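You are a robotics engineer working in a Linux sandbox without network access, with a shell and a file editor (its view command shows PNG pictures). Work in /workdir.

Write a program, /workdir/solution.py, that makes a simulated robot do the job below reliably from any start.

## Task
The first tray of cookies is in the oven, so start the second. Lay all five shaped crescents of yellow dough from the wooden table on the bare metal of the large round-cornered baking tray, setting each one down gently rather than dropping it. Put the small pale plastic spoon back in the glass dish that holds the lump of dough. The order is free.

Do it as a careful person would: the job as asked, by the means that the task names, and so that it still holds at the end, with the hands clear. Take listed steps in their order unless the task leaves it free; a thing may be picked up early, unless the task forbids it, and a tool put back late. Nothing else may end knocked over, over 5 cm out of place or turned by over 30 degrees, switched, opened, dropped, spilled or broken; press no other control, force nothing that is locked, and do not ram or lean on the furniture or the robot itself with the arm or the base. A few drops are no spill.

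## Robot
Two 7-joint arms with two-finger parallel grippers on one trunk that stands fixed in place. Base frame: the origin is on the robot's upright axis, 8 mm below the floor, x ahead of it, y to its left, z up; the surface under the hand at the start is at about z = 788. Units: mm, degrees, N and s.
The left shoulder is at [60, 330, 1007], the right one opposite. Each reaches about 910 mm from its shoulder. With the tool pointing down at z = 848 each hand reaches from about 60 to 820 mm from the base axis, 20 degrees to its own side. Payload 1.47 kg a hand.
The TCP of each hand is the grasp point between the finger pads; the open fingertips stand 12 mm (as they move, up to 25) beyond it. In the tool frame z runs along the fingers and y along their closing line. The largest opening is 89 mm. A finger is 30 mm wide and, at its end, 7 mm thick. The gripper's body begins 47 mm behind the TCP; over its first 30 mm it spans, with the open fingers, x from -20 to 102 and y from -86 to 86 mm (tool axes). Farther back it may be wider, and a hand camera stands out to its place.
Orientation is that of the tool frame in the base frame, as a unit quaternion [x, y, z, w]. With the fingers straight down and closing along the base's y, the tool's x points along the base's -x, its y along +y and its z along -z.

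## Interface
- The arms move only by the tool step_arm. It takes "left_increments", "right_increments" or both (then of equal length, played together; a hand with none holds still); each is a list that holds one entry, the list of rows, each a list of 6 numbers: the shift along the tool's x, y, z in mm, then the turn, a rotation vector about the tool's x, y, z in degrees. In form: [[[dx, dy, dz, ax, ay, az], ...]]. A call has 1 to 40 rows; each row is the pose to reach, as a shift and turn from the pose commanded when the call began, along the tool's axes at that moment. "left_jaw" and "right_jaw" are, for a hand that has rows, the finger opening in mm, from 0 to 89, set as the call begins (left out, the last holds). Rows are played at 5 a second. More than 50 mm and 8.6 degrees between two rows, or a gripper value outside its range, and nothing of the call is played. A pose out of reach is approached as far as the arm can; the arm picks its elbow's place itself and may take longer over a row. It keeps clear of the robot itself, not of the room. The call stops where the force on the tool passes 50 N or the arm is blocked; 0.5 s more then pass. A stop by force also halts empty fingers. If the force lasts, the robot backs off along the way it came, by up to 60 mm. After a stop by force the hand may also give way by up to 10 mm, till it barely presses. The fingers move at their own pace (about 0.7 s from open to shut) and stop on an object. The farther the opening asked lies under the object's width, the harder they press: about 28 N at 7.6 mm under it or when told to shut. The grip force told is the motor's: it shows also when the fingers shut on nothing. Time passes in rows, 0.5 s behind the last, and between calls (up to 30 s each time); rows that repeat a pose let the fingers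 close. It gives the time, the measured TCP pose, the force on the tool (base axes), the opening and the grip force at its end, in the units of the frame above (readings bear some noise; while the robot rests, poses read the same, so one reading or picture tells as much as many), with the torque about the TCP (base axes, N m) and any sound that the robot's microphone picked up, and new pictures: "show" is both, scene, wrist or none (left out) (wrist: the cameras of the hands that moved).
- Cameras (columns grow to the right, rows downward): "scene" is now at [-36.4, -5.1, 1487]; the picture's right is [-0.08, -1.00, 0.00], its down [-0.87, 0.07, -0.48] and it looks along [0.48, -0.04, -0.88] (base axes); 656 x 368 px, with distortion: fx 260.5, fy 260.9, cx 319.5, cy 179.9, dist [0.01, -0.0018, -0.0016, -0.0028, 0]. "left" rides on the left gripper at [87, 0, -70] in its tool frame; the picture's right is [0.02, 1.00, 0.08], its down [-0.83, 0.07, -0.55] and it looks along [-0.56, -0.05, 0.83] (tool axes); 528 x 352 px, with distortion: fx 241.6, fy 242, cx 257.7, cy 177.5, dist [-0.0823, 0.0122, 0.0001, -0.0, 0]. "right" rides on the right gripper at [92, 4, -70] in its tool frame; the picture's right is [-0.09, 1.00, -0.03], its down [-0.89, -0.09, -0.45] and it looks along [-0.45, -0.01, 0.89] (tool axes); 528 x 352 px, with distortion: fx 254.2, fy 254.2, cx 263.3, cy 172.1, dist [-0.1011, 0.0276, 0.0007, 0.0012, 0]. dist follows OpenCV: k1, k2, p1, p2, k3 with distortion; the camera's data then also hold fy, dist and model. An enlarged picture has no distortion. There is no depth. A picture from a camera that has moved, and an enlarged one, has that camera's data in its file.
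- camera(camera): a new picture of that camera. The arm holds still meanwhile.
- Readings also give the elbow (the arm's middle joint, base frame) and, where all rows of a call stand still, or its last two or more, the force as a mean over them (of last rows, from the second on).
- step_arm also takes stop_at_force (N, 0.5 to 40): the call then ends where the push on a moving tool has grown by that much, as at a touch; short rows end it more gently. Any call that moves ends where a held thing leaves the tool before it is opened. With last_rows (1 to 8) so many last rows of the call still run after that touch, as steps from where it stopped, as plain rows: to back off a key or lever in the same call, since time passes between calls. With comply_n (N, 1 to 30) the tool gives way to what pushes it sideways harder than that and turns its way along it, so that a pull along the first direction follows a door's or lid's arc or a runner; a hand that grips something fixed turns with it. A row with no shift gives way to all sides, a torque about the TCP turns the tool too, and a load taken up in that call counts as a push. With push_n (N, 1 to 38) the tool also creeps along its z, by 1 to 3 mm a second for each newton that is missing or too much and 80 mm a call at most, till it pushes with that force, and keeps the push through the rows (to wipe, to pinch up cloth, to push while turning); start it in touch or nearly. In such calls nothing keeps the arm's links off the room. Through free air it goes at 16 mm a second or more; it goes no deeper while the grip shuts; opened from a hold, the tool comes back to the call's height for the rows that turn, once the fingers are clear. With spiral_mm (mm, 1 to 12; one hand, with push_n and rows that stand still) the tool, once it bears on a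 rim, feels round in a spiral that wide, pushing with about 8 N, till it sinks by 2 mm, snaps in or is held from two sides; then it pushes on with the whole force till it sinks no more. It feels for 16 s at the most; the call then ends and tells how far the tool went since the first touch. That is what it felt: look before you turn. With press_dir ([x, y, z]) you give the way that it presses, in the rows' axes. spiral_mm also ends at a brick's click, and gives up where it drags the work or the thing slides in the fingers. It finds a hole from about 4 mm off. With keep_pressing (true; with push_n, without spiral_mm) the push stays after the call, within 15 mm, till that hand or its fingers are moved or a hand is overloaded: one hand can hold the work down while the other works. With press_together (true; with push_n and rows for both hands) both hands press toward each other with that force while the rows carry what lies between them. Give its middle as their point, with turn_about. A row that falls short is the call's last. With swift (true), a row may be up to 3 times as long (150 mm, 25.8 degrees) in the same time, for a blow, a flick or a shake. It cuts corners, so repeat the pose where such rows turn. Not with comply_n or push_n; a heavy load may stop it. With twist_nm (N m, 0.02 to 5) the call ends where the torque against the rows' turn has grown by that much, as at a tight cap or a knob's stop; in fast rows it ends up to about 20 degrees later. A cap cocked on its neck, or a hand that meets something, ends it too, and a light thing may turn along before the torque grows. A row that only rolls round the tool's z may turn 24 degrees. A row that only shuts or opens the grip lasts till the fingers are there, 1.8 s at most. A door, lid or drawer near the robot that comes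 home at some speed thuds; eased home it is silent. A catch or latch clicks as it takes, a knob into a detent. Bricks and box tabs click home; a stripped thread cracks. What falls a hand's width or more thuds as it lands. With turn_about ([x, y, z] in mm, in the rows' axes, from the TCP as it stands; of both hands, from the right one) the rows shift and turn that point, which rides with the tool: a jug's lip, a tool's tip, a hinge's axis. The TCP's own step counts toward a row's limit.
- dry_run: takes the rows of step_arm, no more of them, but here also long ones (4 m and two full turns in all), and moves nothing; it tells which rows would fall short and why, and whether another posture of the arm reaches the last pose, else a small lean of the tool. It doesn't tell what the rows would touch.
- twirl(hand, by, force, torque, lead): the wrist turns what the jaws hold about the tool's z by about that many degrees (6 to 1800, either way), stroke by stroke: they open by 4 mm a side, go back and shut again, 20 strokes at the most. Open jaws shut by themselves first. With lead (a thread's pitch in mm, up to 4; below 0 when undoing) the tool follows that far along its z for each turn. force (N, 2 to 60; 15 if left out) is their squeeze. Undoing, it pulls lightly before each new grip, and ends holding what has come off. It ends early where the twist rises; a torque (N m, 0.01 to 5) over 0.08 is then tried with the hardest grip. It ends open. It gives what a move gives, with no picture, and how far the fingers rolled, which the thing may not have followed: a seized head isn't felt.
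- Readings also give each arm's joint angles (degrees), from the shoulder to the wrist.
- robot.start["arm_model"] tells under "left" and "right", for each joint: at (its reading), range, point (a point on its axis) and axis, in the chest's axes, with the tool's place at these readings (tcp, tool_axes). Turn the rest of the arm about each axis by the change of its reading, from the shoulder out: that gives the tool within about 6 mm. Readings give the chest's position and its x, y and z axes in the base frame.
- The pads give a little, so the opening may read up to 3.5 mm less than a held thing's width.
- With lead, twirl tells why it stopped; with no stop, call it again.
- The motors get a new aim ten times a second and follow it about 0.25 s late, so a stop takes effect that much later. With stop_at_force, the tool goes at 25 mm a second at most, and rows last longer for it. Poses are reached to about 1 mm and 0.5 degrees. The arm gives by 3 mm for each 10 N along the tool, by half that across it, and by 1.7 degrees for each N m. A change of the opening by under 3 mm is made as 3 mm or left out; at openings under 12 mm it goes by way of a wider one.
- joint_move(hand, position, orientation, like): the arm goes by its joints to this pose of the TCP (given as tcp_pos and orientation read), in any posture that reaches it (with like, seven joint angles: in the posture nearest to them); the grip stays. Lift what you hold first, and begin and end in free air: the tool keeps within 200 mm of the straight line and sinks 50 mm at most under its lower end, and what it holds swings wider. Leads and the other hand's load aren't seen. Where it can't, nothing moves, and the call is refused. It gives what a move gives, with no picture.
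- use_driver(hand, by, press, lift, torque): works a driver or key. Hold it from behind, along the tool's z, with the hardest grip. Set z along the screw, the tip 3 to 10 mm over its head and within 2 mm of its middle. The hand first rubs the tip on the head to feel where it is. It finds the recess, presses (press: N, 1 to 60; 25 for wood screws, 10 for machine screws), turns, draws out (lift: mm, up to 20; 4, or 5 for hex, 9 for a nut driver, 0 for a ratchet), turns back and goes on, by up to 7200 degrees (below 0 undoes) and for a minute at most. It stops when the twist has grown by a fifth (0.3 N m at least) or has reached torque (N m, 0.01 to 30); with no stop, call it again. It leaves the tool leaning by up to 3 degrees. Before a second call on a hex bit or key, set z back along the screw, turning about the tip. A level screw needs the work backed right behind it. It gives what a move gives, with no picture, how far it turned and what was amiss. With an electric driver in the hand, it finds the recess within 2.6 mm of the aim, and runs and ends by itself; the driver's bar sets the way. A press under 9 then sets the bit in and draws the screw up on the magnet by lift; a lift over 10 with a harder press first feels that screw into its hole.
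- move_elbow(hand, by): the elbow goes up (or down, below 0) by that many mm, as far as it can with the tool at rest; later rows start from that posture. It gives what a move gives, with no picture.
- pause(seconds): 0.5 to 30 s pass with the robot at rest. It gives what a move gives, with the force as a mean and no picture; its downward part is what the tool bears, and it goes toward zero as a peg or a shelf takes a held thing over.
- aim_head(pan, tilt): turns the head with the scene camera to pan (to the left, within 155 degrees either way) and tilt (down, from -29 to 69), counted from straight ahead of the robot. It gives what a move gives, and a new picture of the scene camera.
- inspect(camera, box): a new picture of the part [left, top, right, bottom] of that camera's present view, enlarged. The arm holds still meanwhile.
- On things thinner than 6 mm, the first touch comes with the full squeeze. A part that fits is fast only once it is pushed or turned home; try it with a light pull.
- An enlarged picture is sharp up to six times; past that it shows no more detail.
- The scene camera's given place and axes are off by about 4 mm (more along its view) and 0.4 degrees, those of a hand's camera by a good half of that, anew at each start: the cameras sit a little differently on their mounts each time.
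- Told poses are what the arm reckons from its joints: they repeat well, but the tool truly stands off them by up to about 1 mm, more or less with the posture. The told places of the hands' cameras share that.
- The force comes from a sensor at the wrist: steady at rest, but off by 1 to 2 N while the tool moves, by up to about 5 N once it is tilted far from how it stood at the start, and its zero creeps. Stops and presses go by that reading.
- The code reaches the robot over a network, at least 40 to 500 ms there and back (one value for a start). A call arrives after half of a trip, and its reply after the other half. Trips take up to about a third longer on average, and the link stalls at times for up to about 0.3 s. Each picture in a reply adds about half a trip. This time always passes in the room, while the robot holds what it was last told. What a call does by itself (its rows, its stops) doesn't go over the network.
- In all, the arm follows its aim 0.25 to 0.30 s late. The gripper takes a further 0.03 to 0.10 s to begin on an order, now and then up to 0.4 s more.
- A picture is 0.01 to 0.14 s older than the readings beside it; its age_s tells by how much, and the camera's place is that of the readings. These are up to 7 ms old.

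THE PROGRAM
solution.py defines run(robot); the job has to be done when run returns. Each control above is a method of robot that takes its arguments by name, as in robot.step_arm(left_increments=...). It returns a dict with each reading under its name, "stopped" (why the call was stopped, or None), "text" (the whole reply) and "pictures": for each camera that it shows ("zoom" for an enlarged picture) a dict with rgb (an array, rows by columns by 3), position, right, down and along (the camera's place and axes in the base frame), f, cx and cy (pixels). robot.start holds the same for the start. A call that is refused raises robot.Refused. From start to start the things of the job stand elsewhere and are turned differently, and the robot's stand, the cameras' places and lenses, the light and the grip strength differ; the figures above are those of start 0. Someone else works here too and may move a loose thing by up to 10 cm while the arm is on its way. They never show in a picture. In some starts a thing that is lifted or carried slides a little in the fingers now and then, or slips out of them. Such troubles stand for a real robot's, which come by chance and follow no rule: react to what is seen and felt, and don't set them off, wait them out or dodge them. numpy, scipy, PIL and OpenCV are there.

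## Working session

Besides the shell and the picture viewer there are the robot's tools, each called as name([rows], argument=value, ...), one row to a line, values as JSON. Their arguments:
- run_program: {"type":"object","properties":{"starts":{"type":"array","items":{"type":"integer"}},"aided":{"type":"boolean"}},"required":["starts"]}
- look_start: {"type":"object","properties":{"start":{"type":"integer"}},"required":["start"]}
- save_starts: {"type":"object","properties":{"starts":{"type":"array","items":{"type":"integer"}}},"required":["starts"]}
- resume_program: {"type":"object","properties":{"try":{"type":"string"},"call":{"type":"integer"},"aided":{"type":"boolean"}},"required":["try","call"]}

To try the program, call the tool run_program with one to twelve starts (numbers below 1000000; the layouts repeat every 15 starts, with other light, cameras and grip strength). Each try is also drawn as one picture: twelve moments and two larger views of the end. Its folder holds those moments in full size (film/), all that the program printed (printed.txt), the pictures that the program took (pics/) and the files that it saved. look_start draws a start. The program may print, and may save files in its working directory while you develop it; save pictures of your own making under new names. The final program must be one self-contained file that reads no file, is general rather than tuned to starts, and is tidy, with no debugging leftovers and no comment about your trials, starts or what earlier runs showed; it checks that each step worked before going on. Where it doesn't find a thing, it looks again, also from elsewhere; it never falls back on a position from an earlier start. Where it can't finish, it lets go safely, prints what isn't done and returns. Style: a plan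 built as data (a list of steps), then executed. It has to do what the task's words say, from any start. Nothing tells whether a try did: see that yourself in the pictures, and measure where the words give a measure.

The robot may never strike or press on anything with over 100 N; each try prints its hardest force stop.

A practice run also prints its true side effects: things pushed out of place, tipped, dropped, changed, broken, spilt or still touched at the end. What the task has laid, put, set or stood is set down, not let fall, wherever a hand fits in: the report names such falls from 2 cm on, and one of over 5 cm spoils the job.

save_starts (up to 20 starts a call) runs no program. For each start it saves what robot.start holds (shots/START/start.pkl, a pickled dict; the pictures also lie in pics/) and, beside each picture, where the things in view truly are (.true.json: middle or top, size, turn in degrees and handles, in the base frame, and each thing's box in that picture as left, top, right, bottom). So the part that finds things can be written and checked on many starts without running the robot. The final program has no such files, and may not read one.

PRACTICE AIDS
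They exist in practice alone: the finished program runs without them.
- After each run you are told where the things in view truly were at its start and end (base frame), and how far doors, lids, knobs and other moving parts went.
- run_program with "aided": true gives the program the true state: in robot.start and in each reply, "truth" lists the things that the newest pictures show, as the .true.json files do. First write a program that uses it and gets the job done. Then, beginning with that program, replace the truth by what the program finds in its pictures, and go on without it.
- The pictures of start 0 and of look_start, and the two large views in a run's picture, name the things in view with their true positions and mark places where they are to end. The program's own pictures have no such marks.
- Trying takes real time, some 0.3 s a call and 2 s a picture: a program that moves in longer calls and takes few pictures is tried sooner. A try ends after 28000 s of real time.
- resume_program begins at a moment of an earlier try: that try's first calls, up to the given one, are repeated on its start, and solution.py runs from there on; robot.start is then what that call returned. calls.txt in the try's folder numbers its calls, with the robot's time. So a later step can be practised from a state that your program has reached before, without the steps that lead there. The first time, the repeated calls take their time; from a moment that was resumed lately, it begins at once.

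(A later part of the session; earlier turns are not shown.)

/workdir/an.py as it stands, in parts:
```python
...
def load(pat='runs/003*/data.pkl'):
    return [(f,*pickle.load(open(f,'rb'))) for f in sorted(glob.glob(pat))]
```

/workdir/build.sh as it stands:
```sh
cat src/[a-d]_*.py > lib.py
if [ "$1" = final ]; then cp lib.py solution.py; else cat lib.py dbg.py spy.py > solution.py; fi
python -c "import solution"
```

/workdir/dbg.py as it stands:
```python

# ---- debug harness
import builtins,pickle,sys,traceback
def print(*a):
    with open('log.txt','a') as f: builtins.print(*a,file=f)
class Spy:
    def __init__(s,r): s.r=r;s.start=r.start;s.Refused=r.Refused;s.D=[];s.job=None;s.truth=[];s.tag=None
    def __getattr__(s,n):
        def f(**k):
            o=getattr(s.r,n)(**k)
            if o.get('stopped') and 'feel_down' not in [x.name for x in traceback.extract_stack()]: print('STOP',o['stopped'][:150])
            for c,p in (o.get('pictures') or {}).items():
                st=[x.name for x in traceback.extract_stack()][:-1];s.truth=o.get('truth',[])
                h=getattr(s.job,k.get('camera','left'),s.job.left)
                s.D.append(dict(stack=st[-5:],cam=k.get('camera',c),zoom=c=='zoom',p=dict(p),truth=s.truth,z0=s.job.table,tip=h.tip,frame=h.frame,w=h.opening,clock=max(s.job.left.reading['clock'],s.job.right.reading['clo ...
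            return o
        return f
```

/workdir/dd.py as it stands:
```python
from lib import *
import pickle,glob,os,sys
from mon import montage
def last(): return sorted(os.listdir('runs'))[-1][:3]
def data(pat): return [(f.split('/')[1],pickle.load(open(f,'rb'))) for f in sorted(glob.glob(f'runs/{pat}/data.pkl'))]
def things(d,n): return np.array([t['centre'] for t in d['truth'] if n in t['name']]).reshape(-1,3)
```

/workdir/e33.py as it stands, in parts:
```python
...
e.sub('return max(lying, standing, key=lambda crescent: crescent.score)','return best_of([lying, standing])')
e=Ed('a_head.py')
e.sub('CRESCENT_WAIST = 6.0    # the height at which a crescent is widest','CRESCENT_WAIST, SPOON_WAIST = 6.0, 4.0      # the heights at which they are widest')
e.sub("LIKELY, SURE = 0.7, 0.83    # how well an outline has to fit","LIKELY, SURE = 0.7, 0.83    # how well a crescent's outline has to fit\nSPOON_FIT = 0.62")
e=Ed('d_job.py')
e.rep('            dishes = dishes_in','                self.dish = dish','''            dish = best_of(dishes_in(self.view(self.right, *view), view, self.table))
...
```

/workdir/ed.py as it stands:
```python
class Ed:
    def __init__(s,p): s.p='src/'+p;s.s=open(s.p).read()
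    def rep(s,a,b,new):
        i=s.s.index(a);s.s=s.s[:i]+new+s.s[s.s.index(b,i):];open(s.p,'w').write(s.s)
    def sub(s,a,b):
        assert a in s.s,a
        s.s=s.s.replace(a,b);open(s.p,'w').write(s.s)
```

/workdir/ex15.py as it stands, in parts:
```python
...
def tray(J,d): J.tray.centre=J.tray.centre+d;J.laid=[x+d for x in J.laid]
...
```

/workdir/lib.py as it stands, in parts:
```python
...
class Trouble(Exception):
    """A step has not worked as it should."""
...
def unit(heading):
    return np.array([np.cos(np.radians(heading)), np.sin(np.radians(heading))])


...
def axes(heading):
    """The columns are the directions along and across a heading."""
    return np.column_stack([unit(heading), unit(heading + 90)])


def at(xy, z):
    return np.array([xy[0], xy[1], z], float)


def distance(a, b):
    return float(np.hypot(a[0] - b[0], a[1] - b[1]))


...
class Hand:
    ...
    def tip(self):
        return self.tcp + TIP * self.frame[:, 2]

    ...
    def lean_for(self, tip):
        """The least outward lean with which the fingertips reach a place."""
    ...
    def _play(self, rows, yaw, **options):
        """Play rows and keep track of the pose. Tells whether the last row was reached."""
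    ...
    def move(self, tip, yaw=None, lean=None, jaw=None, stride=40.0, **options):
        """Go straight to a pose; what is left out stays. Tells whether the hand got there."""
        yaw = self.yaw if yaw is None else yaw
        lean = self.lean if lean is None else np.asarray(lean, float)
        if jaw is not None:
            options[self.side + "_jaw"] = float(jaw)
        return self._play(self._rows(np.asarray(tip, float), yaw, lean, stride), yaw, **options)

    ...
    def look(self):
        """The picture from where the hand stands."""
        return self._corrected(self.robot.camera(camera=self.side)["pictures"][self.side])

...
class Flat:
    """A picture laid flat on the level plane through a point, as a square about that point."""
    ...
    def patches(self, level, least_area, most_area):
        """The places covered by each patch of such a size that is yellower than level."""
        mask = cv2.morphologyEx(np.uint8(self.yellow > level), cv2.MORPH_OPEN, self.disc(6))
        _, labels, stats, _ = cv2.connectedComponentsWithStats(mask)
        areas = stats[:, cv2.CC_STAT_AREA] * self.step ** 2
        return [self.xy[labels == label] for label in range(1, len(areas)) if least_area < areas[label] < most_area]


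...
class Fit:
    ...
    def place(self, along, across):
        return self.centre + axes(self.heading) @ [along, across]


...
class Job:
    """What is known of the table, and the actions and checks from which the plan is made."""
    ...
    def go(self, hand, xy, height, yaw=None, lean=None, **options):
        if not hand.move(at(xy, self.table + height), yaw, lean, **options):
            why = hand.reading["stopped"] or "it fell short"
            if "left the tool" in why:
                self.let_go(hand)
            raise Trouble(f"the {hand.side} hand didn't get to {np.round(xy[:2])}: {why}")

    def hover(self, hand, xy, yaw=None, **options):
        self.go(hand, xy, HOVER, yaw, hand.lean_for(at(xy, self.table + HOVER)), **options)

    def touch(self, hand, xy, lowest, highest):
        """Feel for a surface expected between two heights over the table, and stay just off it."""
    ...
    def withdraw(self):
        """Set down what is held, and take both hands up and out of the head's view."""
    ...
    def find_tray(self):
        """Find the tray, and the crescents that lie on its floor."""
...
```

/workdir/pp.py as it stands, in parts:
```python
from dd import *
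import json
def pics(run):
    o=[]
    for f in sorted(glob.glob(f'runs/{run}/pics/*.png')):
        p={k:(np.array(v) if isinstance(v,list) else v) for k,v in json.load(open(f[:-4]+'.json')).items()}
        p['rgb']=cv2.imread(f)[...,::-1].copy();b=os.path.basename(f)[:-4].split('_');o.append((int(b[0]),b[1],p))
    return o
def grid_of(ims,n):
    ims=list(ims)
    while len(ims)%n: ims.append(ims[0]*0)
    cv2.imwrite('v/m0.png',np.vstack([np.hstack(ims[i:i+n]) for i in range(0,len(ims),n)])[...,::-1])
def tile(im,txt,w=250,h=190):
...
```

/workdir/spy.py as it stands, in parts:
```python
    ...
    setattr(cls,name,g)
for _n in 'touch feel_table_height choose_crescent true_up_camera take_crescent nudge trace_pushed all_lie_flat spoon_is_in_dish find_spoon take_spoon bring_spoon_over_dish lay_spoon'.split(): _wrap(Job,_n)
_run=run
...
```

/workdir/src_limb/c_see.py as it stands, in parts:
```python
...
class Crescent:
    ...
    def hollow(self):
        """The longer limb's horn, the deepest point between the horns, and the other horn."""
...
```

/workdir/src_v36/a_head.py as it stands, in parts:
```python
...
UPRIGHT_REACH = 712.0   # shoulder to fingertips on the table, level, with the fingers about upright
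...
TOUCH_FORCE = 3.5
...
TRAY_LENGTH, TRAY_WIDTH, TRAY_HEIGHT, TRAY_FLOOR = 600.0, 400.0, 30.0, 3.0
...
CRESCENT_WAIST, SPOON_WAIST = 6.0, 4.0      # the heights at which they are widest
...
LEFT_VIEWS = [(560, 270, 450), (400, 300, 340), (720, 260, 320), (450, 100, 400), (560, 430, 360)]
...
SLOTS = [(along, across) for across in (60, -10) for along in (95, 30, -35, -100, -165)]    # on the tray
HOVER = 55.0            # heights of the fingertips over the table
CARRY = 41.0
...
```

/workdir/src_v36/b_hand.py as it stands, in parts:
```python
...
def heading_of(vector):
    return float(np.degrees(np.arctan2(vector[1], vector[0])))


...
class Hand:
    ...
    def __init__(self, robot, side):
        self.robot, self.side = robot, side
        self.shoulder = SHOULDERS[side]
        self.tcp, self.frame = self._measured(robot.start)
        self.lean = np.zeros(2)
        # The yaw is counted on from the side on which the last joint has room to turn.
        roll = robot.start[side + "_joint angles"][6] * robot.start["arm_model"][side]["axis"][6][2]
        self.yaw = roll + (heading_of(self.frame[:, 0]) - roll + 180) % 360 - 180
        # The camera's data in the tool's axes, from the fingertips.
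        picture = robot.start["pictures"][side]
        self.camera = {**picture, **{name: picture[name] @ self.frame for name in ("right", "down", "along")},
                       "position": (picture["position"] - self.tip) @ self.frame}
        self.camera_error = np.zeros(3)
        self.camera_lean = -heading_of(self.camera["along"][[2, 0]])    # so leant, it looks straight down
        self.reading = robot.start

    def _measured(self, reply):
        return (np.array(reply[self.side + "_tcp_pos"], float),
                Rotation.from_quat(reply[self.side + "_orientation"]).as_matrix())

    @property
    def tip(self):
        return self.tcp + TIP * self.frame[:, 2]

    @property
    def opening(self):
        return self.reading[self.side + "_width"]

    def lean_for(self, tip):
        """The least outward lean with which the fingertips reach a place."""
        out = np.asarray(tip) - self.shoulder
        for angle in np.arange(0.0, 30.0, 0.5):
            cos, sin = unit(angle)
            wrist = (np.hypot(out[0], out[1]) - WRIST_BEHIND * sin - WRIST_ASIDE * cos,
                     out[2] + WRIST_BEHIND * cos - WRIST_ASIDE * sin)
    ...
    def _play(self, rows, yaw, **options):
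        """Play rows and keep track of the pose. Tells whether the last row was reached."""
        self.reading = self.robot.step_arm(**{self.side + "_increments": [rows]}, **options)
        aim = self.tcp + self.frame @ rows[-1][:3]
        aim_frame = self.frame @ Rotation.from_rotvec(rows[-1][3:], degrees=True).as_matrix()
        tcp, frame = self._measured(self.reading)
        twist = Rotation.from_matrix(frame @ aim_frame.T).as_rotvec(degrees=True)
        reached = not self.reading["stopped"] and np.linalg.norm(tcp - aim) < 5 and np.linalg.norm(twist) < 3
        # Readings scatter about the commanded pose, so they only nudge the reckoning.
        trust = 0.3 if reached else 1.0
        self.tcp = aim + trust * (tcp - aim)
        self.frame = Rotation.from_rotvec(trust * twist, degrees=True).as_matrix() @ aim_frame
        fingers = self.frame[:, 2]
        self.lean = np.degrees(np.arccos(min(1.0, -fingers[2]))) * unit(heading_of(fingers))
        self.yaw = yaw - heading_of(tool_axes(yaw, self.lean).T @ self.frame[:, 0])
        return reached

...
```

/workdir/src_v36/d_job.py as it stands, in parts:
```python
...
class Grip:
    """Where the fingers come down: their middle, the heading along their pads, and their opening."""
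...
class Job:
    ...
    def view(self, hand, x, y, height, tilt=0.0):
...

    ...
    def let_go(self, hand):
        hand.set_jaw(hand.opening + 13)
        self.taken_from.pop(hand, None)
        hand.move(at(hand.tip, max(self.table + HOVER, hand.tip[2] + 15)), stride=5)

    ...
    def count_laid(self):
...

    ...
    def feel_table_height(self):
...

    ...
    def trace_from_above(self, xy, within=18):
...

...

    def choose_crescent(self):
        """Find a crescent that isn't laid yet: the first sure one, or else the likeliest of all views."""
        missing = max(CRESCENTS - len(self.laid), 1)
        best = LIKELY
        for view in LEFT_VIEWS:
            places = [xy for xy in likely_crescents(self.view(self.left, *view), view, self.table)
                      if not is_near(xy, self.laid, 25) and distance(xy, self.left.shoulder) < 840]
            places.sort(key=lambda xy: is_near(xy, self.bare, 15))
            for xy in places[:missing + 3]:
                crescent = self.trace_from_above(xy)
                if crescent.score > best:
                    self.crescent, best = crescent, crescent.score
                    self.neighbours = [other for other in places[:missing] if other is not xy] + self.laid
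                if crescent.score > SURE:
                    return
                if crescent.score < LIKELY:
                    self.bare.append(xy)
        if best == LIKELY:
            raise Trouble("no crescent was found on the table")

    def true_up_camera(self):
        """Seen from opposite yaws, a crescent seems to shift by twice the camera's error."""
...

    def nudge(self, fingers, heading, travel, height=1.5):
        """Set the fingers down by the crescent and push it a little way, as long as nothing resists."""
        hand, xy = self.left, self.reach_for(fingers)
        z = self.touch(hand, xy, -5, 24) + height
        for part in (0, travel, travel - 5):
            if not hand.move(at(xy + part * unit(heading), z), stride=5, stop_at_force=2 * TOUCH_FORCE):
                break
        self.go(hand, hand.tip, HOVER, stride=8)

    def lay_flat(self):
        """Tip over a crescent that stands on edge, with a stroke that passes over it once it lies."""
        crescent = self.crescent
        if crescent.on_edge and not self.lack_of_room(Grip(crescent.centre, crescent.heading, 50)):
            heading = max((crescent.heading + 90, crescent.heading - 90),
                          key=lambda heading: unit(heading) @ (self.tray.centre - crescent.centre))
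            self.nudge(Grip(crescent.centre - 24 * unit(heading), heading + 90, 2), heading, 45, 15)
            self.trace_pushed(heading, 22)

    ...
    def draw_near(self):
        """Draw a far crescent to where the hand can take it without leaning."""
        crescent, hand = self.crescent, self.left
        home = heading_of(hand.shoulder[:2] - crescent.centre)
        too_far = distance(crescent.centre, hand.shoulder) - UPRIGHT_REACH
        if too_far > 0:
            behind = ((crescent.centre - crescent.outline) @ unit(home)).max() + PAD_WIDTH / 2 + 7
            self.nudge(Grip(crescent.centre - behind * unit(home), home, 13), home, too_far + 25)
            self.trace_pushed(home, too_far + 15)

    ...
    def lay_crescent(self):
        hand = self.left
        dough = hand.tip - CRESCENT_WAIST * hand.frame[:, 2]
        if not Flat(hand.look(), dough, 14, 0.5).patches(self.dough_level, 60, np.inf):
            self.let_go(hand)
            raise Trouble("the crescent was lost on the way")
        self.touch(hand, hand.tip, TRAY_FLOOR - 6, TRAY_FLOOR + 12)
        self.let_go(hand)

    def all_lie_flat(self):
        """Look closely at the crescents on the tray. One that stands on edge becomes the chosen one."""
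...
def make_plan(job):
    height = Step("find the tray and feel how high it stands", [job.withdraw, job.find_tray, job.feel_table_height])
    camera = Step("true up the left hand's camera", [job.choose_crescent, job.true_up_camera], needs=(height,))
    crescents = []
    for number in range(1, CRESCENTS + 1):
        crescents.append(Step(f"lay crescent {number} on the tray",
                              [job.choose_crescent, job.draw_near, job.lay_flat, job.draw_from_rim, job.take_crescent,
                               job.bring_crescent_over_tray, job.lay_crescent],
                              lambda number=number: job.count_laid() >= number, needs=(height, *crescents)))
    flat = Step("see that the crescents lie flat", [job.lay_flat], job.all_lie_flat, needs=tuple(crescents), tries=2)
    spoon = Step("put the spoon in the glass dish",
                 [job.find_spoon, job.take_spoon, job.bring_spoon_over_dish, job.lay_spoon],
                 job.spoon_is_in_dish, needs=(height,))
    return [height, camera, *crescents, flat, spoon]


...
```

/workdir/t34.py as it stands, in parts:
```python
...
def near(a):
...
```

View /workdir/v/m0.png

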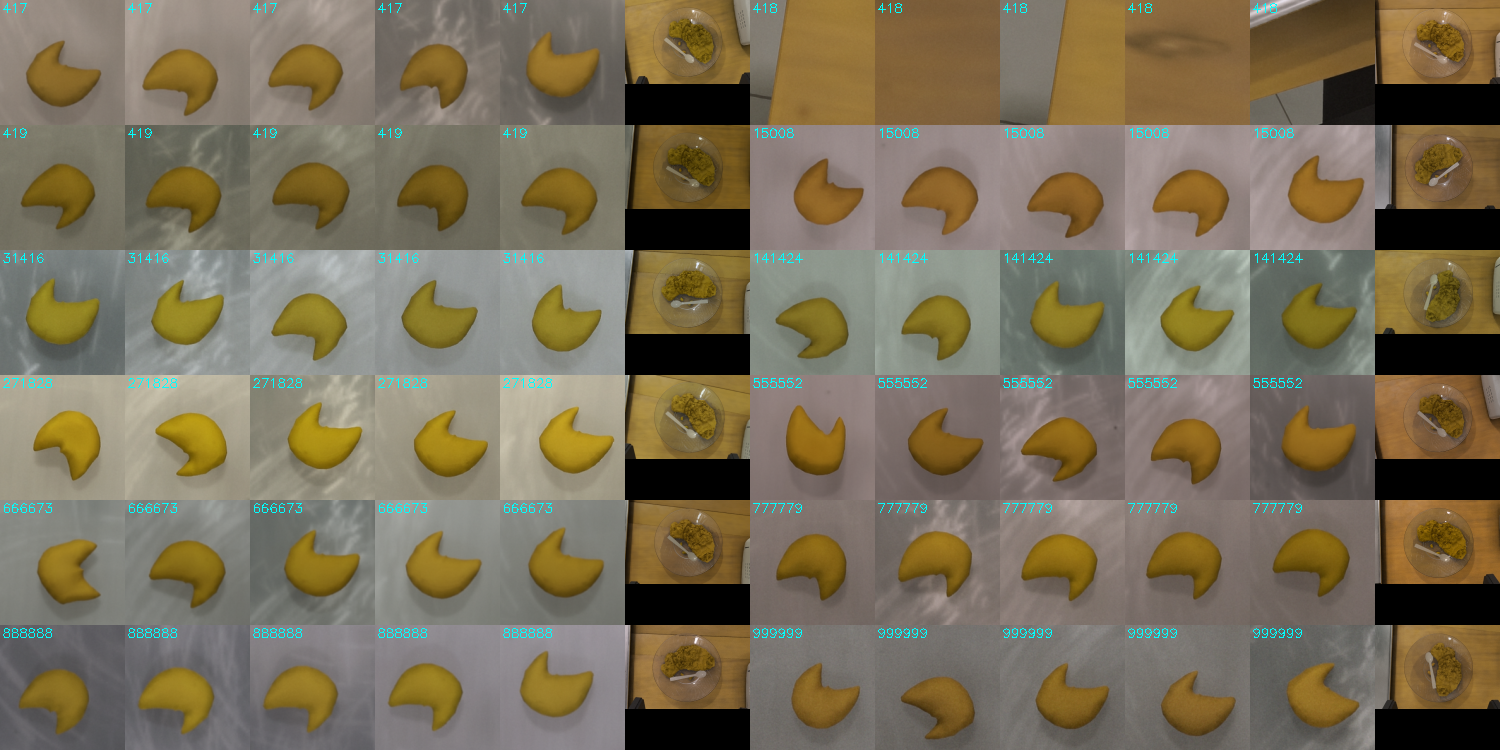

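```bash
cd /workdir && cat > t48.py <<'EOF'
import sys
from pp import *
T=[]
for r,a,b in (('037_start418',140,202),('037_start666673',146,222)):
    for n,c,p in pics(r):
        if a<=n<=b and p['position'][1]>-260: T.append(tile(p['rgb'],f"{r[-3:]} {n} z{p['position'][2]:.0f}",170,125))
print(len(T));grid_of(T,9)
EOF
python t48.py
```

```text
33
```

View /workdir/v/m0.png

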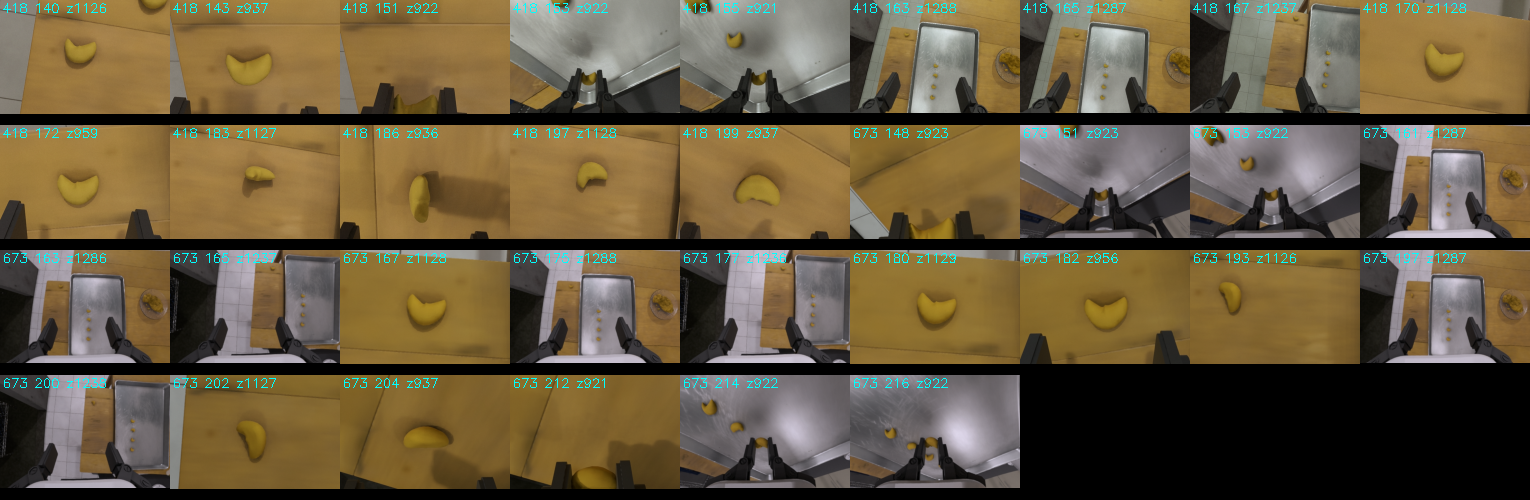

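```bash
cd /workdir && cat > t48.py <<'EOF'
import sys
from pp import *
T=[]
for r,a,b in (('037_start418',200,250),):
    for n,c,p in pics(r):
        if a<=n<=b and p['position'][1]>-260: T.append(tile(p['rgb'],f"{r[-3:]} {n} z{p['position'][2]:.0f}",300,200))
print(len(T));grid_of(T,5)
EOF
python t48.py
```

```text
13
```

View /workdir/v/m0.png

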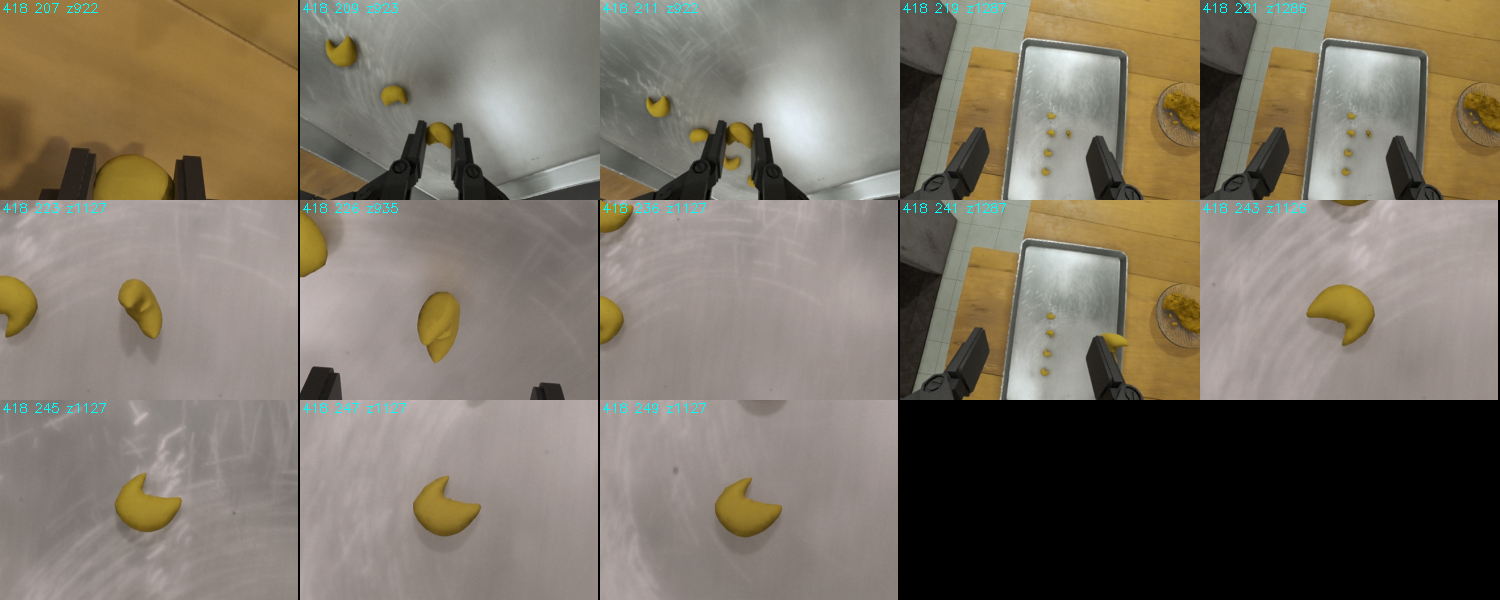

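```bash
cd /workdir && sed -n 226,237p runs/037_start418/calls.txt | tr '\n' ';'; python -c "
import pickle;s=pickle.load(open('shots/0/start.pkl','rb'));print([s['arm_model'][k]['axis'][6] for k in ('left','right')])"
cat > res.py <<'EOF'
def resumed(robot,table):
    st=dict(robot.pause(seconds=0.5));st['pictures']={k:robot.camera(camera=k)['pictures'][k] for k in ('left','right')}
    st['arm_model']={k:{'axis':[[0,0,0]]*7} for k in ('left','right')}
    robot=Spy(robot);robot.start=st;J=robot.job=Job(robot);J.table=table
    return robot,J
EOF
cat > ex21.py <<'EOF'
def run(robot):
    robot,J=resumed(robot,787.0);L=J.left
    def snap(tag):
        robot.tag=tag;L.look();robot.tag=None
        T=np.array([t['centre'] for t in robot.truth if 'cres' in t['name']]).reshape(-1,3)
        c=T[np.argmax(T[:,2])];print(tag,((c-L.tip)@L.frame).round(),'z',round(c[2]-J.table));return c[2]-J.table>25
    try:
        J.withdraw();J.find_tray();spot=J.tray.place(-100,-70)
        J.hover(L,spot,-40,jaw=30);snap('hover')
        for h in (90,270,0,180):
            z=J.touch(L,spot,-3,15);snap('down')
            L.move(at(spot+35*unit(L.yaw+h),z+1),stride=5,stop_at_force=7);snap('drag')
            J.hover(L,L.tip[:2])
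            if not snap(f'up{h}'): break
        else:
            J.go(L,spot,20)
            for ax in (1,0,2):
                r=np.zeros(6);r[ax]=-25
                L._play([list(r),[0.]*6]*6,L.yaw,swift=True);snap(f'shake{ax}')
            J.hover(L,spot);snap('end')
    except Exception: print(traceback.format_exc()[-300:])
    pickle.dump([d for d in robot.D if d['tag']],open('data.pkl','wb'))
EOF
cat lib.py dbg.py res.py ex21.py > solution.py
cat > t49.py <<'EOF'
import sys,pickle
from pp import *
T=[tile(d['p']['rgb'][130:,110:420] if not d['zoom'] else d['p']['rgb'],d['tag'],210,150) for f in sorted(glob.glob('runs/'+sys.argv[1])) for d in pickle.load(open(f+'/data.pkl','rb')) if d['tag']]
grid_of(T,min(7,len(T)))
EOF
```

```text
226 403.4 s camera;227 406.4 s step_arm;228 408.6 s step_arm;229 411.7 s step_arm;230 412.6 s step_arm;231 414.1 s step_arm;232 415.8 s step_arm;233 419.6 s step_arm;234 419.8 s camera;235 421.1 s step_arm;236 425.1 s step_arm;237 426.0 s step_arm;[[0.0012, 0.0005, 1.0], [-0.001, -0.0005, -1.0]]
```

resume_program(try="037_start418", call=236, aided=true)

```text
start 418: the program ran to its end; ended at 432 s after 7 calls; force stops 0; side effects: crescent is still touched; spoon was dropped, not set down; plastic spoon was let fall 12 cm into its place; picture: runs/038_start418/film.png
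truly, at the start (base frame, mm): dough crescent middle [562.0, 162.0, 793.0]; round-cornered baking tray middle [594.0, -132.0, 802.0], turned -92.0 degrees; dough crescent middle [460.0, 231.0, 793.0]; dough crescent middle [812.0, 135.0, 793.0]; dough crescent middle [764.0, 198.0, 793.0]; dough crescent middle [329.0, 169.0, 793.0]; plastic spoon middle [288.0, -369.0, 789.0], turned -33.0 degrees; glass dish middle [662.0, -554.0, 809.0], turned -57.0 degrees
truly, at the end (base frame, mm): dough crescent middle [564.0, -73.0, 796.0]; round-cornered baking tray middle [594.0, -132.0, 802.0], turned -92.0 degrees; dough crescent middle [623.0, -71.0, 796.0]; dough crescent middle [529.0, 207.0, 1121.0]; dough crescent middle [429.0, -63.0, 796.0]; dough crescent middle [494.0, -67.0, 796.0]; plastic spoon middle [628.0, -551.0, 803.0], turned 42.0 degrees; glass dish middle [662.0, -554.0, 809.0], turned -57.0 degrees; dough bit middle [629.0, -543.0, 797.0]; dough bit middle [666.0, -531.0, 796.0]; dough lump middle [680.0, -572.0, 807.0]; mixer speed slider middle [609.0, -795.0, 941.0], slid to 0.0 (shut 0.0, open 24.0)
truly, parts that move: mixer speed slider slides from 0 (shut) to 24 (open) mm: 0 at the start, 0 to 0 on the way, 0 at the end
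```

```bash
cd /workdir && cat runs/038*/log.txt; python t49.py '038*'
```

```text
n.py", line 917, in f
    o=getattr(s.r,n)(**k)
           ~~~~~~~~~~~~^^
Refused: row 1 steps farther than a row can; nothing moved
Traceback (most recent call last):
  File "/workdir/t49.py", line 4, in <module>
    grid_of(T,min(7,len(T)))
    ~~~~~~~^^^^^^^^^^^^^^^^^
  File "/workdir/pp.py", line 11, in grid_of
    while len(ims)%n: ims.append(ims[0]*0)
          ~~~~~~~~^~
ZeroDivisionError: integer modulo by zero
```

View /workdir/v/m0.png

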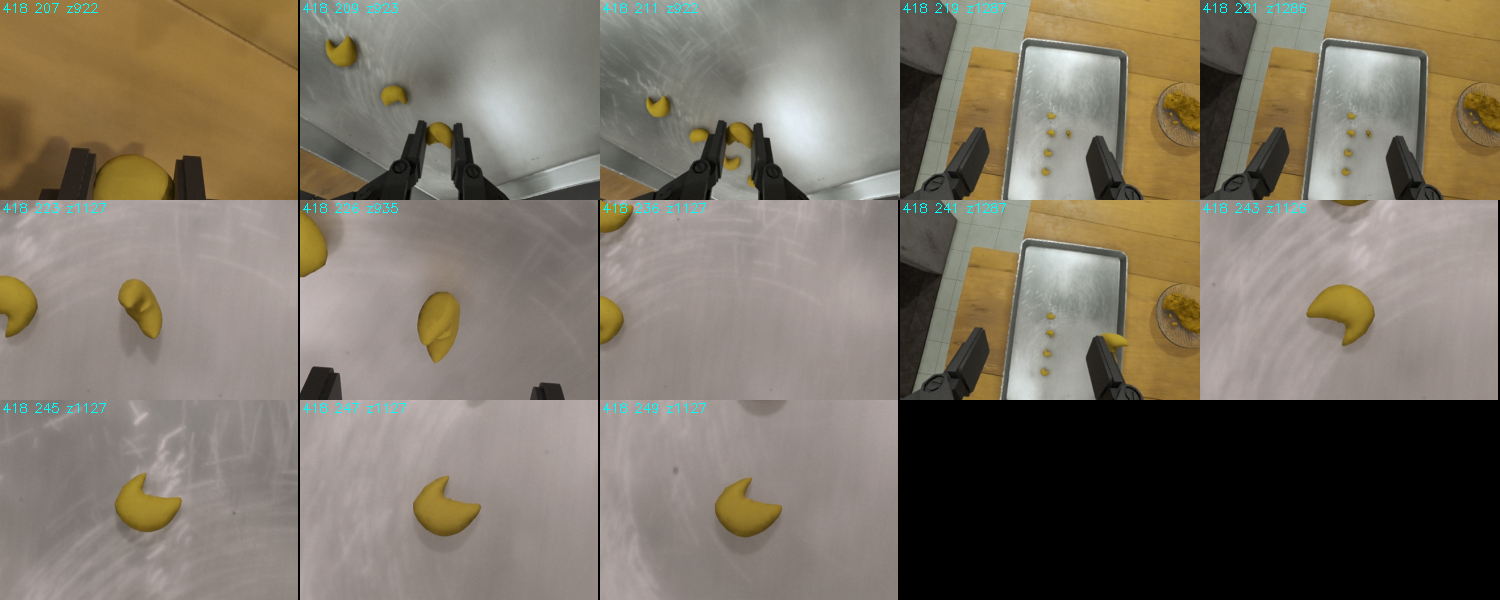

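```bash
cd /workdir && python - <<'EOF'
from ed import Ed
e=Ed('b_hand.py')
e.sub("        self.lean = np.zeros(2)\n","")
e.sub('''        fingers = self.frame[:, 2]
        self.lean = np.degrees(np.arccos(min(1.0, -fingers[2]))) * unit(heading_of(fingers))
''','')
e.sub('''    @property
    def opening(self):''','''    @property
    def lean(self):
        fingers = self.frame[:, 2]
        return np.degrees(np.arccos(min(1.0, -fingers[2]))) * unit(heading_of(fingers))

    @property
    def opening(self):''')
EOF
sed -n 238,250p runs/037_start418/calls.txt | tr '\n' ';'; cat src/[a-d]_*.py > lib.py; cat lib.py dbg.py res.py ex21.py > solution.py; rm v/m0.png
```

```text
238 427.1 s step_arm;239 429.1 s step_arm;240 430.0 s step_arm;241 431.4 s step_arm;242 434.0 s step_arm;243 434.9 s step_arm;244 435.8 s step_arm;245 435.9 s camera;246 438.4 s step_arm;247 438.5 s inspect;248 442.2 s step_arm;249 442.3 s camera;250 443.7 s step_arm;
```

resume_program(try="037_start418", call=246, aided=true)

```text
start 418: the program ran to its end; ended at 469 s after 24 calls; force stops 0; side effects: none; picture: runs/039_start418/film.png
truly, at the start (base frame, mm): dough crescent middle [562.0, 162.0, 793.0]; round-cornered baking tray middle [594.0, -132.0, 802.0], turned -92.0 degrees; dough crescent middle [460.0, 231.0, 793.0]; dough crescent middle [812.0, 135.0, 793.0]; dough crescent middle [764.0, 198.0, 793.0]; dough crescent middle [329.0, 169.0, 793.0]; plastic spoon middle [288.0, -369.0, 789.0], turned -33.0 degrees; glass dish middle [662.0, -554.0, 809.0], turned -57.0 degrees
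truly, at the end (base frame, mm): dough crescent middle [564.0, -73.0, 796.0]; round-cornered baking tray middle [594.0, -132.0, 802.0], turned -92.0 degrees; dough crescent middle [623.0, -71.0, 796.0]; dough crescent middle [450.0, -253.0, 796.0]; dough crescent middle [429.0, -63.0, 796.0]; dough crescent middle [494.0, -67.0, 796.0]; plastic spoon middle [633.0, -530.0, 803.0], turned 55.0 degrees; glass dish middle [662.0, -554.0, 809.0], turned -57.0 degrees; dough bit middle [660.0, -528.0, 796.0]; dough lump middle [680.0, -572.0, 807.0]; mixer speed slider middle [609.0, -795.0, 941.0], slid to 0.0 (shut 0.0, open 24.0)
truly, parts that move: left mixer spindle turns from 0 (shut) to 360 (open) degrees: 0 at the start, 0 to 0 on the way, 0 at the end; mixer speed slider slides from 0 (shut) to 24 (open) mm: 0 at the start, 0 to 0 on the way, 0 at the end
```

```bash
cd /workdir && cat runs/039*/log.txt; python t49.py '039*'
```

```text
hover [ 5. 31. -1.] z 57
down [ -23. -144.   -5.] z 9
drag [ 6. 33. -6.] z 10
up90 [ 4. 32. -5.] z 60
down [ 5. 32. -6.] z 10
drag [ -23. -179.   -5.] z 9
up270 [ -23. -179.   46.] z 9
```

View /workdir/v/m0.png

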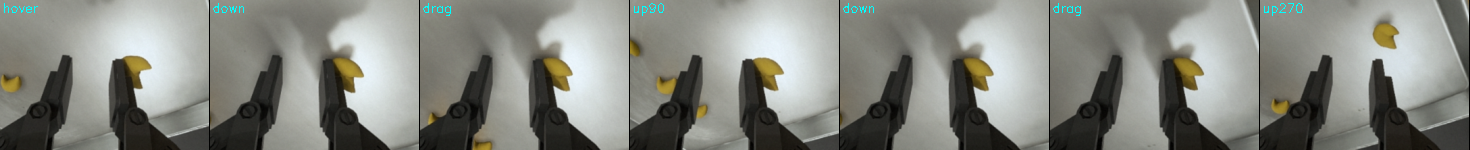

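```bash
cd /workdir && python - <<'EOF'
from ed import Ed
e=Ed('a_head.py')
e.sub('''HOVER = 55.0 ''','''WIPING_PLACE = (-80, -105)      # on the tray, well away from the slots
HOVER = 55.0 ''')
e=Ed('d_job.py')
e.sub("hand.move(at(hand.tip, max(self.table + HOVER, hand.tip[2] + 15)), stride=5)","hand.move(at(hand.tip, max(self.table + CARRY, hand.tip[2] + 15)), stride=5)")
e.sub('''    def nudge(self, fingers''','''    def dough_at_fingers(self, within):
        """Whether dough shows near the fingertips, which have to be over bare metal."""
        point = self.left.tip - CRESCENT_WAIST * self.left.frame[:, 2]
        return bool(Flat(self.left.look(), point, within, 0.5).patches(self.dough_level, 60, np.inf))

    def clean_fingers(self):
        """A crescent may cling to a finger. Look for it before the hand rises, and wipe it off on the tray."""
        hand, spot = self.left, self.tray.place(*WIPING_PLACE)
        for heading in 3 * (90, -90, 0, 180):
            self.go(hand, spot, CARRY, 0.0, hand.lean_for(at(spot, self.table + HOVER)), jaw=20, stride=25)
            if not self.dough_at_fingers(40):
                return
            z = self.touch(hand, spot, TRAY_FLOOR - 6, TRAY_FLOOR + 20)
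            hand.move(at(spot + 30 * unit(heading), z + 1), stride=5, stop_at_force=2 * TOUCH_FORCE)
            hand.move(at(hand.tip, self.table + CARRY), stride=8)
        raise Trouble("dough still clings to the fingers")

    def nudge(self, fingers''')
e.sub('''        self.go(hand, hand.tip, HOVER, stride=8)
''','''        above = at(hand.tip, self.table + CARRY)
        hand.move(above, stride=8)
        self.go(hand, above, CARRY, lean=hand.lean_for(above))
        self.clean_fingers()
''')
e.sub('''        dough = hand.tip - CRESCENT_WAIST * hand.frame[:, 2]
        if not Flat(hand.look(), dough, 14, 0.5).patches(self.dough_level, 60, np.inf):
''','''        if not self.dough_at_fingers(14):
''')
e.sub("job.bring_crescent_over_tray, job.lay_crescent],","job.bring_crescent_over_tray, job.lay_crescent, job.clean_fingers],")
e.sub('''            self.nudge(Grip(crescent.centre - behind * unit(home), home, 13), home, too_far + 25)
''','''            hollow = unit(crescent.heading + 90 - home)
            # Pushed by its horns, it would roll over: where these face the fingers, go between them.
            aside, opening = (10 * hollow[1], 2) if hollow[0] < -0.8 else (0, 13)
            self.nudge(Grip(crescent.centre + axes(home) @ [-behind, aside], home, opening), home, too_far + 25)
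''')
EOF
sed -i "s/nudge trace_pushed/nudge dough_at_fingers trace_pushed/" spy.py; sh build.sh
cat > ex22.py <<'EOF'
def run(robot):
    robot=Spy(robot);J=robot.job=Job(robot);L=J.left
    try:
        J.withdraw();J.find_tray();J.feel_table_height();J.choose_crescent();J.true_up_camera()
        J.view(L,*LEFT_VIEWS[0])
        for xy in sorted([np.array(t['centre'][:2]) for t in robot.truth if 'cres' in t['name'] and distance(t['centre'],L.shoulder)>UPRIGHT_REACH],key=lambda c:distance(c,L.shoulder)):
          try:
            robot.tag='before';J.crescent=c=J.trace_from_above(xy);robot.tag=None
            print('far',round(distance(xy,L.shoulder)-UPRIGHT_REACH),'hollow',round((c.heading+90-heading_of(xy-L.shoulder[:2])+180)%360-180))
            J.draw_near();robot.D[-1]['tag']='after';c=J.crescent;print('  now',round(distance(c.centre,L.shoulder)-UPRIGHT_REACH),c.on_edge,round(c.score,2))
          except Trouble as t: print(str(t)[:110]);robot.D[-1]['tag']='trouble';J.withdraw()
    except Exception: print(traceback.format_exc()[-300:])
    pickle.dump([d for d in robot.D if d['tag']],open('data.pkl','wb'))
    robot.aim_head(pan=120,tilt=-20)
    for h in (L,J.right): h.move(h.shoulder+[500,0,250],0,[30,0]);h.move(h.shoulder+[650,0,450],0,[110,0])
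    L.look()
EOF
cat lib.py dbg.py ex22.py > solution.py
```

```text
(no output)
```

run_program(starts=[418,666673,271828,13], aided=true)

```text
start 418: the program ran to its end; ended at 130 s after 59 calls; force stops 0; side effects: none; picture: runs/040_start418/film.png
truly, at the start (base frame, mm): dough crescent middle [562.0, 162.0, 793.0]; round-cornered baking tray middle [594.0, -132.0, 802.0], turned -92.0 degrees; dough crescent middle [460.0, 231.0, 793.0]; dough crescent middle [812.0, 135.0, 793.0]; dough crescent middle [764.0, 198.0, 793.0]; dough crescent middle [329.0, 169.0, 793.0]; plastic spoon middle [288.0, -369.0, 789.0], turned -33.0 degrees; glass dish middle [662.0, -554.0, 809.0], turned -57.0 degrees
truly, at the end (base frame, mm): dough crescent middle [751.0, 175.0, 794.0]; dough crescent middle [747.0, 198.0, 793.0]

start 666673: the program ran to its end; ended at 126 s after 58 calls; force stops 0; side effects: none; picture: runs/040_start666673/film.png
truly, at the start (base frame, mm): dough crescent middle [562.0, 162.0, 793.0]; round-cornered baking tray middle [594.0, -132.0, 802.0], turned -92.0 degrees; dough crescent middle [460.0, 231.0, 793.0]; dough crescent middle [812.0, 135.0, 793.0]; dough crescent middle [764.0, 198.0, 793.0]; dough crescent middle [329.0, 169.0, 793.0]; plastic spoon middle [288.0, -369.0, 789.0], turned -33.0 degrees; glass dish middle [662.0, -554.0, 809.0], turned -57.0 degrees
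truly, at the end (base frame, mm): dough crescent middle [740.0, 157.0, 793.0]; dough crescent middle [747.0, 201.0, 793.0]
truly, parts that move: mixer speed slider slides from 0 (shut) to 24 (open) mm: 0 at the start, 0 to 0 on the way, 0 at the end

start 271828: the program ran to its end; ended at 140 s after 58 calls; force stops 0; side effects: none; picture: runs/040_start271828/film.png
truly, at the start (base frame, mm): dough crescent middle [562.0, 162.0, 793.0]; round-cornered baking tray middle [594.0, -132.0, 802.0], turned -92.0 degrees; dough crescent middle [460.0, 231.0, 793.0]; dough crescent middle [812.0, 135.0, 793.0]; dough crescent middle [764.0, 198.0, 793.0]; dough crescent middle [329.0, 169.0, 793.0]; plastic spoon middle [288.0, -369.0, 789.0], turned -33.0 degrees; glass dish middle [662.0, -554.0, 809.0], turned -57.0 degrees
truly, at the end (base frame, mm): dough crescent middle [744.0, 158.0, 793.0]; dough crescent middle [747.0, 200.0, 793.0]
truly, parts that move: mixer speed slider slides from 0 (shut) to 24 (open) mm: 0 at the start, 0 to 0 on the way, 0 at the end

start 13: the program ran to its end; ended at 132 s after 60 calls; force stops 0; side effects: none; picture: runs/040_start13/film.png
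truly, at the start (base frame, mm): dough crescent middle [562.0, 162.0, 793.0]; round-cornered baking tray middle [594.0, -132.0, 802.0], turned -92.0 degrees; dough crescent middle [460.0, 231.0, 793.0]; dough crescent middle [812.0, 135.0, 793.0]; dough crescent middle [764.0, 198.0, 793.0]; dough crescent middle [329.0, 169.0, 793.0]; plastic spoon middle [288.0, -369.0, 789.0], turned -33.0 degrees; glass dish middle [662.0, -554.0, 809.0], turned -57.0 degrees
truly, at the end (base frame, mm): dough crescent middle [743.0, 158.0, 793.0]; dough crescent middle [747.0, 201.0, 793.0]
```

```bash
cd /workdir && tail -n 8 runs/040*/log.txt; python t49.py '040*'
```

```text
==> runs/040_start13/log.txt <==
far 4 hollow 36
  now -12 False 0.99
far 65 hollow 0
STOP stopped in row 3 (left hand): the held thing left the tool; the commanded pose is now the measured one
  now -6 False 0.98

==> runs/040_start271828/log.txt <==
far 4 hollow 36
  now -12 False 0.99
far 65 hollow 0
STOP stopped in row 1 (left hand): the held thing left the tool; the commanded pose is now the measured one
  now -4 False 0.99

==> runs/040_start418/log.txt <==
far 4 hollow 36
  now -11 False 0.99
far 65 hollow 5
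STOP stopped in row 2 (left hand): the held thing left the tool; the commanded pose is now the measured one
  now -5 False 0.95

==> runs/040_start666673/log.txt <==
far 4 hollow 36
  now -11 False 0.99
far 65 hollow 0
STOP stopped in row 1 (left hand): the held thing left the tool; the commanded pose is now the measured one
  now -8 False 0.98
```

View /workdir/v/m0.png

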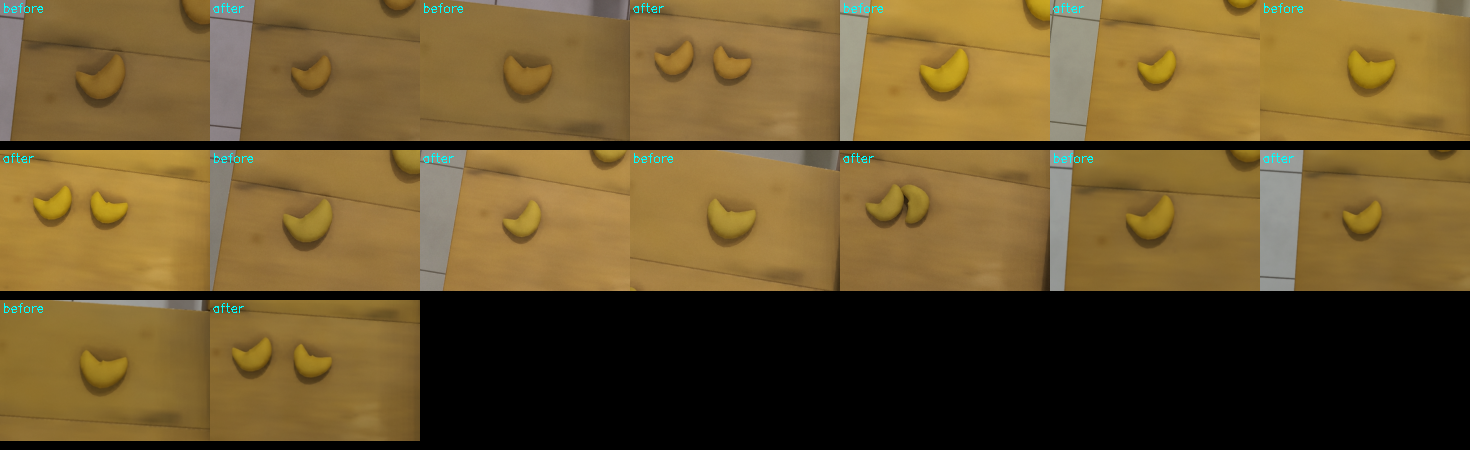

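```bash
cd /workdir && python - <<'EOF'
from ed import Ed
e=Ed('d_job.py')
e.rep("        for part in (0, travel, travel - 5):","        self.clean_fingers()",'''        for part in (0, travel):
            hand.move(at(xy + part * unit(heading), z), stride=5, stop_at_force=2 * TOUCH_FORCE)
        back = hand.tip[:2] - 9 * unit(heading)
        for level in (z, z + 2, self.table + CARRY):    # in stages, since a move ends where the dough comes away
            hand.move(at(back, level), stride=5)
        self.go(hand, back, CARRY, lean=hand.lean_for(hand.tip))
''')
e.sub('''            for xy in places[:missing + 3]:
''','''            # Far ones come last, so that no other is in their way when they are drawn near.
            places[:missing] = sorted(places[:missing], key=self.out_of_reach)
            for xy in places[:missing + 3]:
''')
e.sub('''    def choose_crescent(self):''','''    def out_of_reach(self, xy):
        """By how much a place is too far off for the left hand's fingers to stand upright."""
        return max(distance(xy, self.left.shoulder) - UPRIGHT_REACH, 0)

    def choose_crescent(self):''')
e.sub("distance(xy, self.left.shoulder) < 840]","self.out_of_reach(xy) < 130]")
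e.sub('''        crescent, hand = self.crescent, self.left
        home = heading_of(hand.shoulder[:2] - crescent.centre)
        too_far = distance(crescent.centre, hand.shoulder) - UPRIGHT_REACH
        if too_far > 0:
''','''        crescent = self.crescent
        too_far = self.out_of_reach(crescent.centre)
        if too_far:
            home = heading_of(self.left.shoulder[:2] - crescent.centre)
''')
EOF
sh build.sh final; awk 'length>120' solution.py
cat > ex23.py <<'EOF'
def run(robot):
    robot,J=resumed(robot,787.0);L=J.left
    try:
        J.withdraw();J.find_tray();robot.tag='c';J.clean_fingers();print(J.count_laid());robot.tag=None;print(J.all_lie_flat());J.withdraw()
    except Exception: print(traceback.format_exc()[-300:])
    pickle.dump([d for d in robot.D if d['tag']],open('data.pkl','wb'))
EOF
cat lib.py dbg.py res.py ex23.py > solution.py
```

```text
(no output)
```

resume_program(try="037_start418", call=246)

```text
start 418: the program ran to its end; ended at 588 s after 90 calls; force stops 0; side effects: none; picture: runs/041_start418/film.png
truly, at the start (base frame, mm): dough crescent middle [562.0, 162.0, 793.0]; round-cornered baking tray middle [594.0, -132.0, 802.0], turned -92.0 degrees; dough crescent middle [460.0, 231.0, 793.0]; dough crescent middle [812.0, 135.0, 793.0]; dough crescent middle [764.0, 198.0, 793.0]; dough crescent middle [329.0, 169.0, 793.0]; plastic spoon middle [288.0, -369.0, 789.0], turned -33.0 degrees; glass dish middle [662.0, -554.0, 809.0], turned -57.0 degrees
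truly, at the end (base frame, mm): dough crescent middle [564.0, -73.0, 796.0]; round-cornered baking tray middle [594.0, -132.0, 802.0], turned -92.0 degrees; dough crescent middle [623.0, -71.0, 796.0]; dough crescent middle [524.0, -281.0, 792.0]; dough crescent middle [429.0, -63.0, 796.0]; dough crescent middle [494.0, -67.0, 796.0]; plastic spoon middle [633.0, -530.0, 803.0], turned 55.0 degrees; glass dish middle [662.0, -554.0, 809.0], turned -57.0 degrees; dough bit middle [660.0, -528.0, 796.0]; dough lump middle [680.0, -572.0, 807.0]; mixer speed slider middle [609.0, -795.0, 941.0], slid to 0.0 (shut 0.0, open 24.0)
truly, parts that move: mixer speed slider slides from 0 (shut) to 24 (open) mm: 0 at the start, 0 to 0 on the way, 0 at the end
```

```bash
cd /workdir && cat runs/041*/log.txt; python t49.py '041*'; sh build.sh
```

```text
STOP stopped in row 6 (left hand): the force on the tool changed by as much as was asked; the commanded pose now lies on the row's line, as far along as th
rs();print(J.count_laid());robot.tag=None;print(J.all_lie_flat());J.withdraw()
                                             ~~~~~~~~~~~~~~~^^
  File "solution.py", line 721, in clean_fingers
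    raise Trouble("dough still clings to the fingers")
<run_path>.Trouble: dough still clings to the fingers
```

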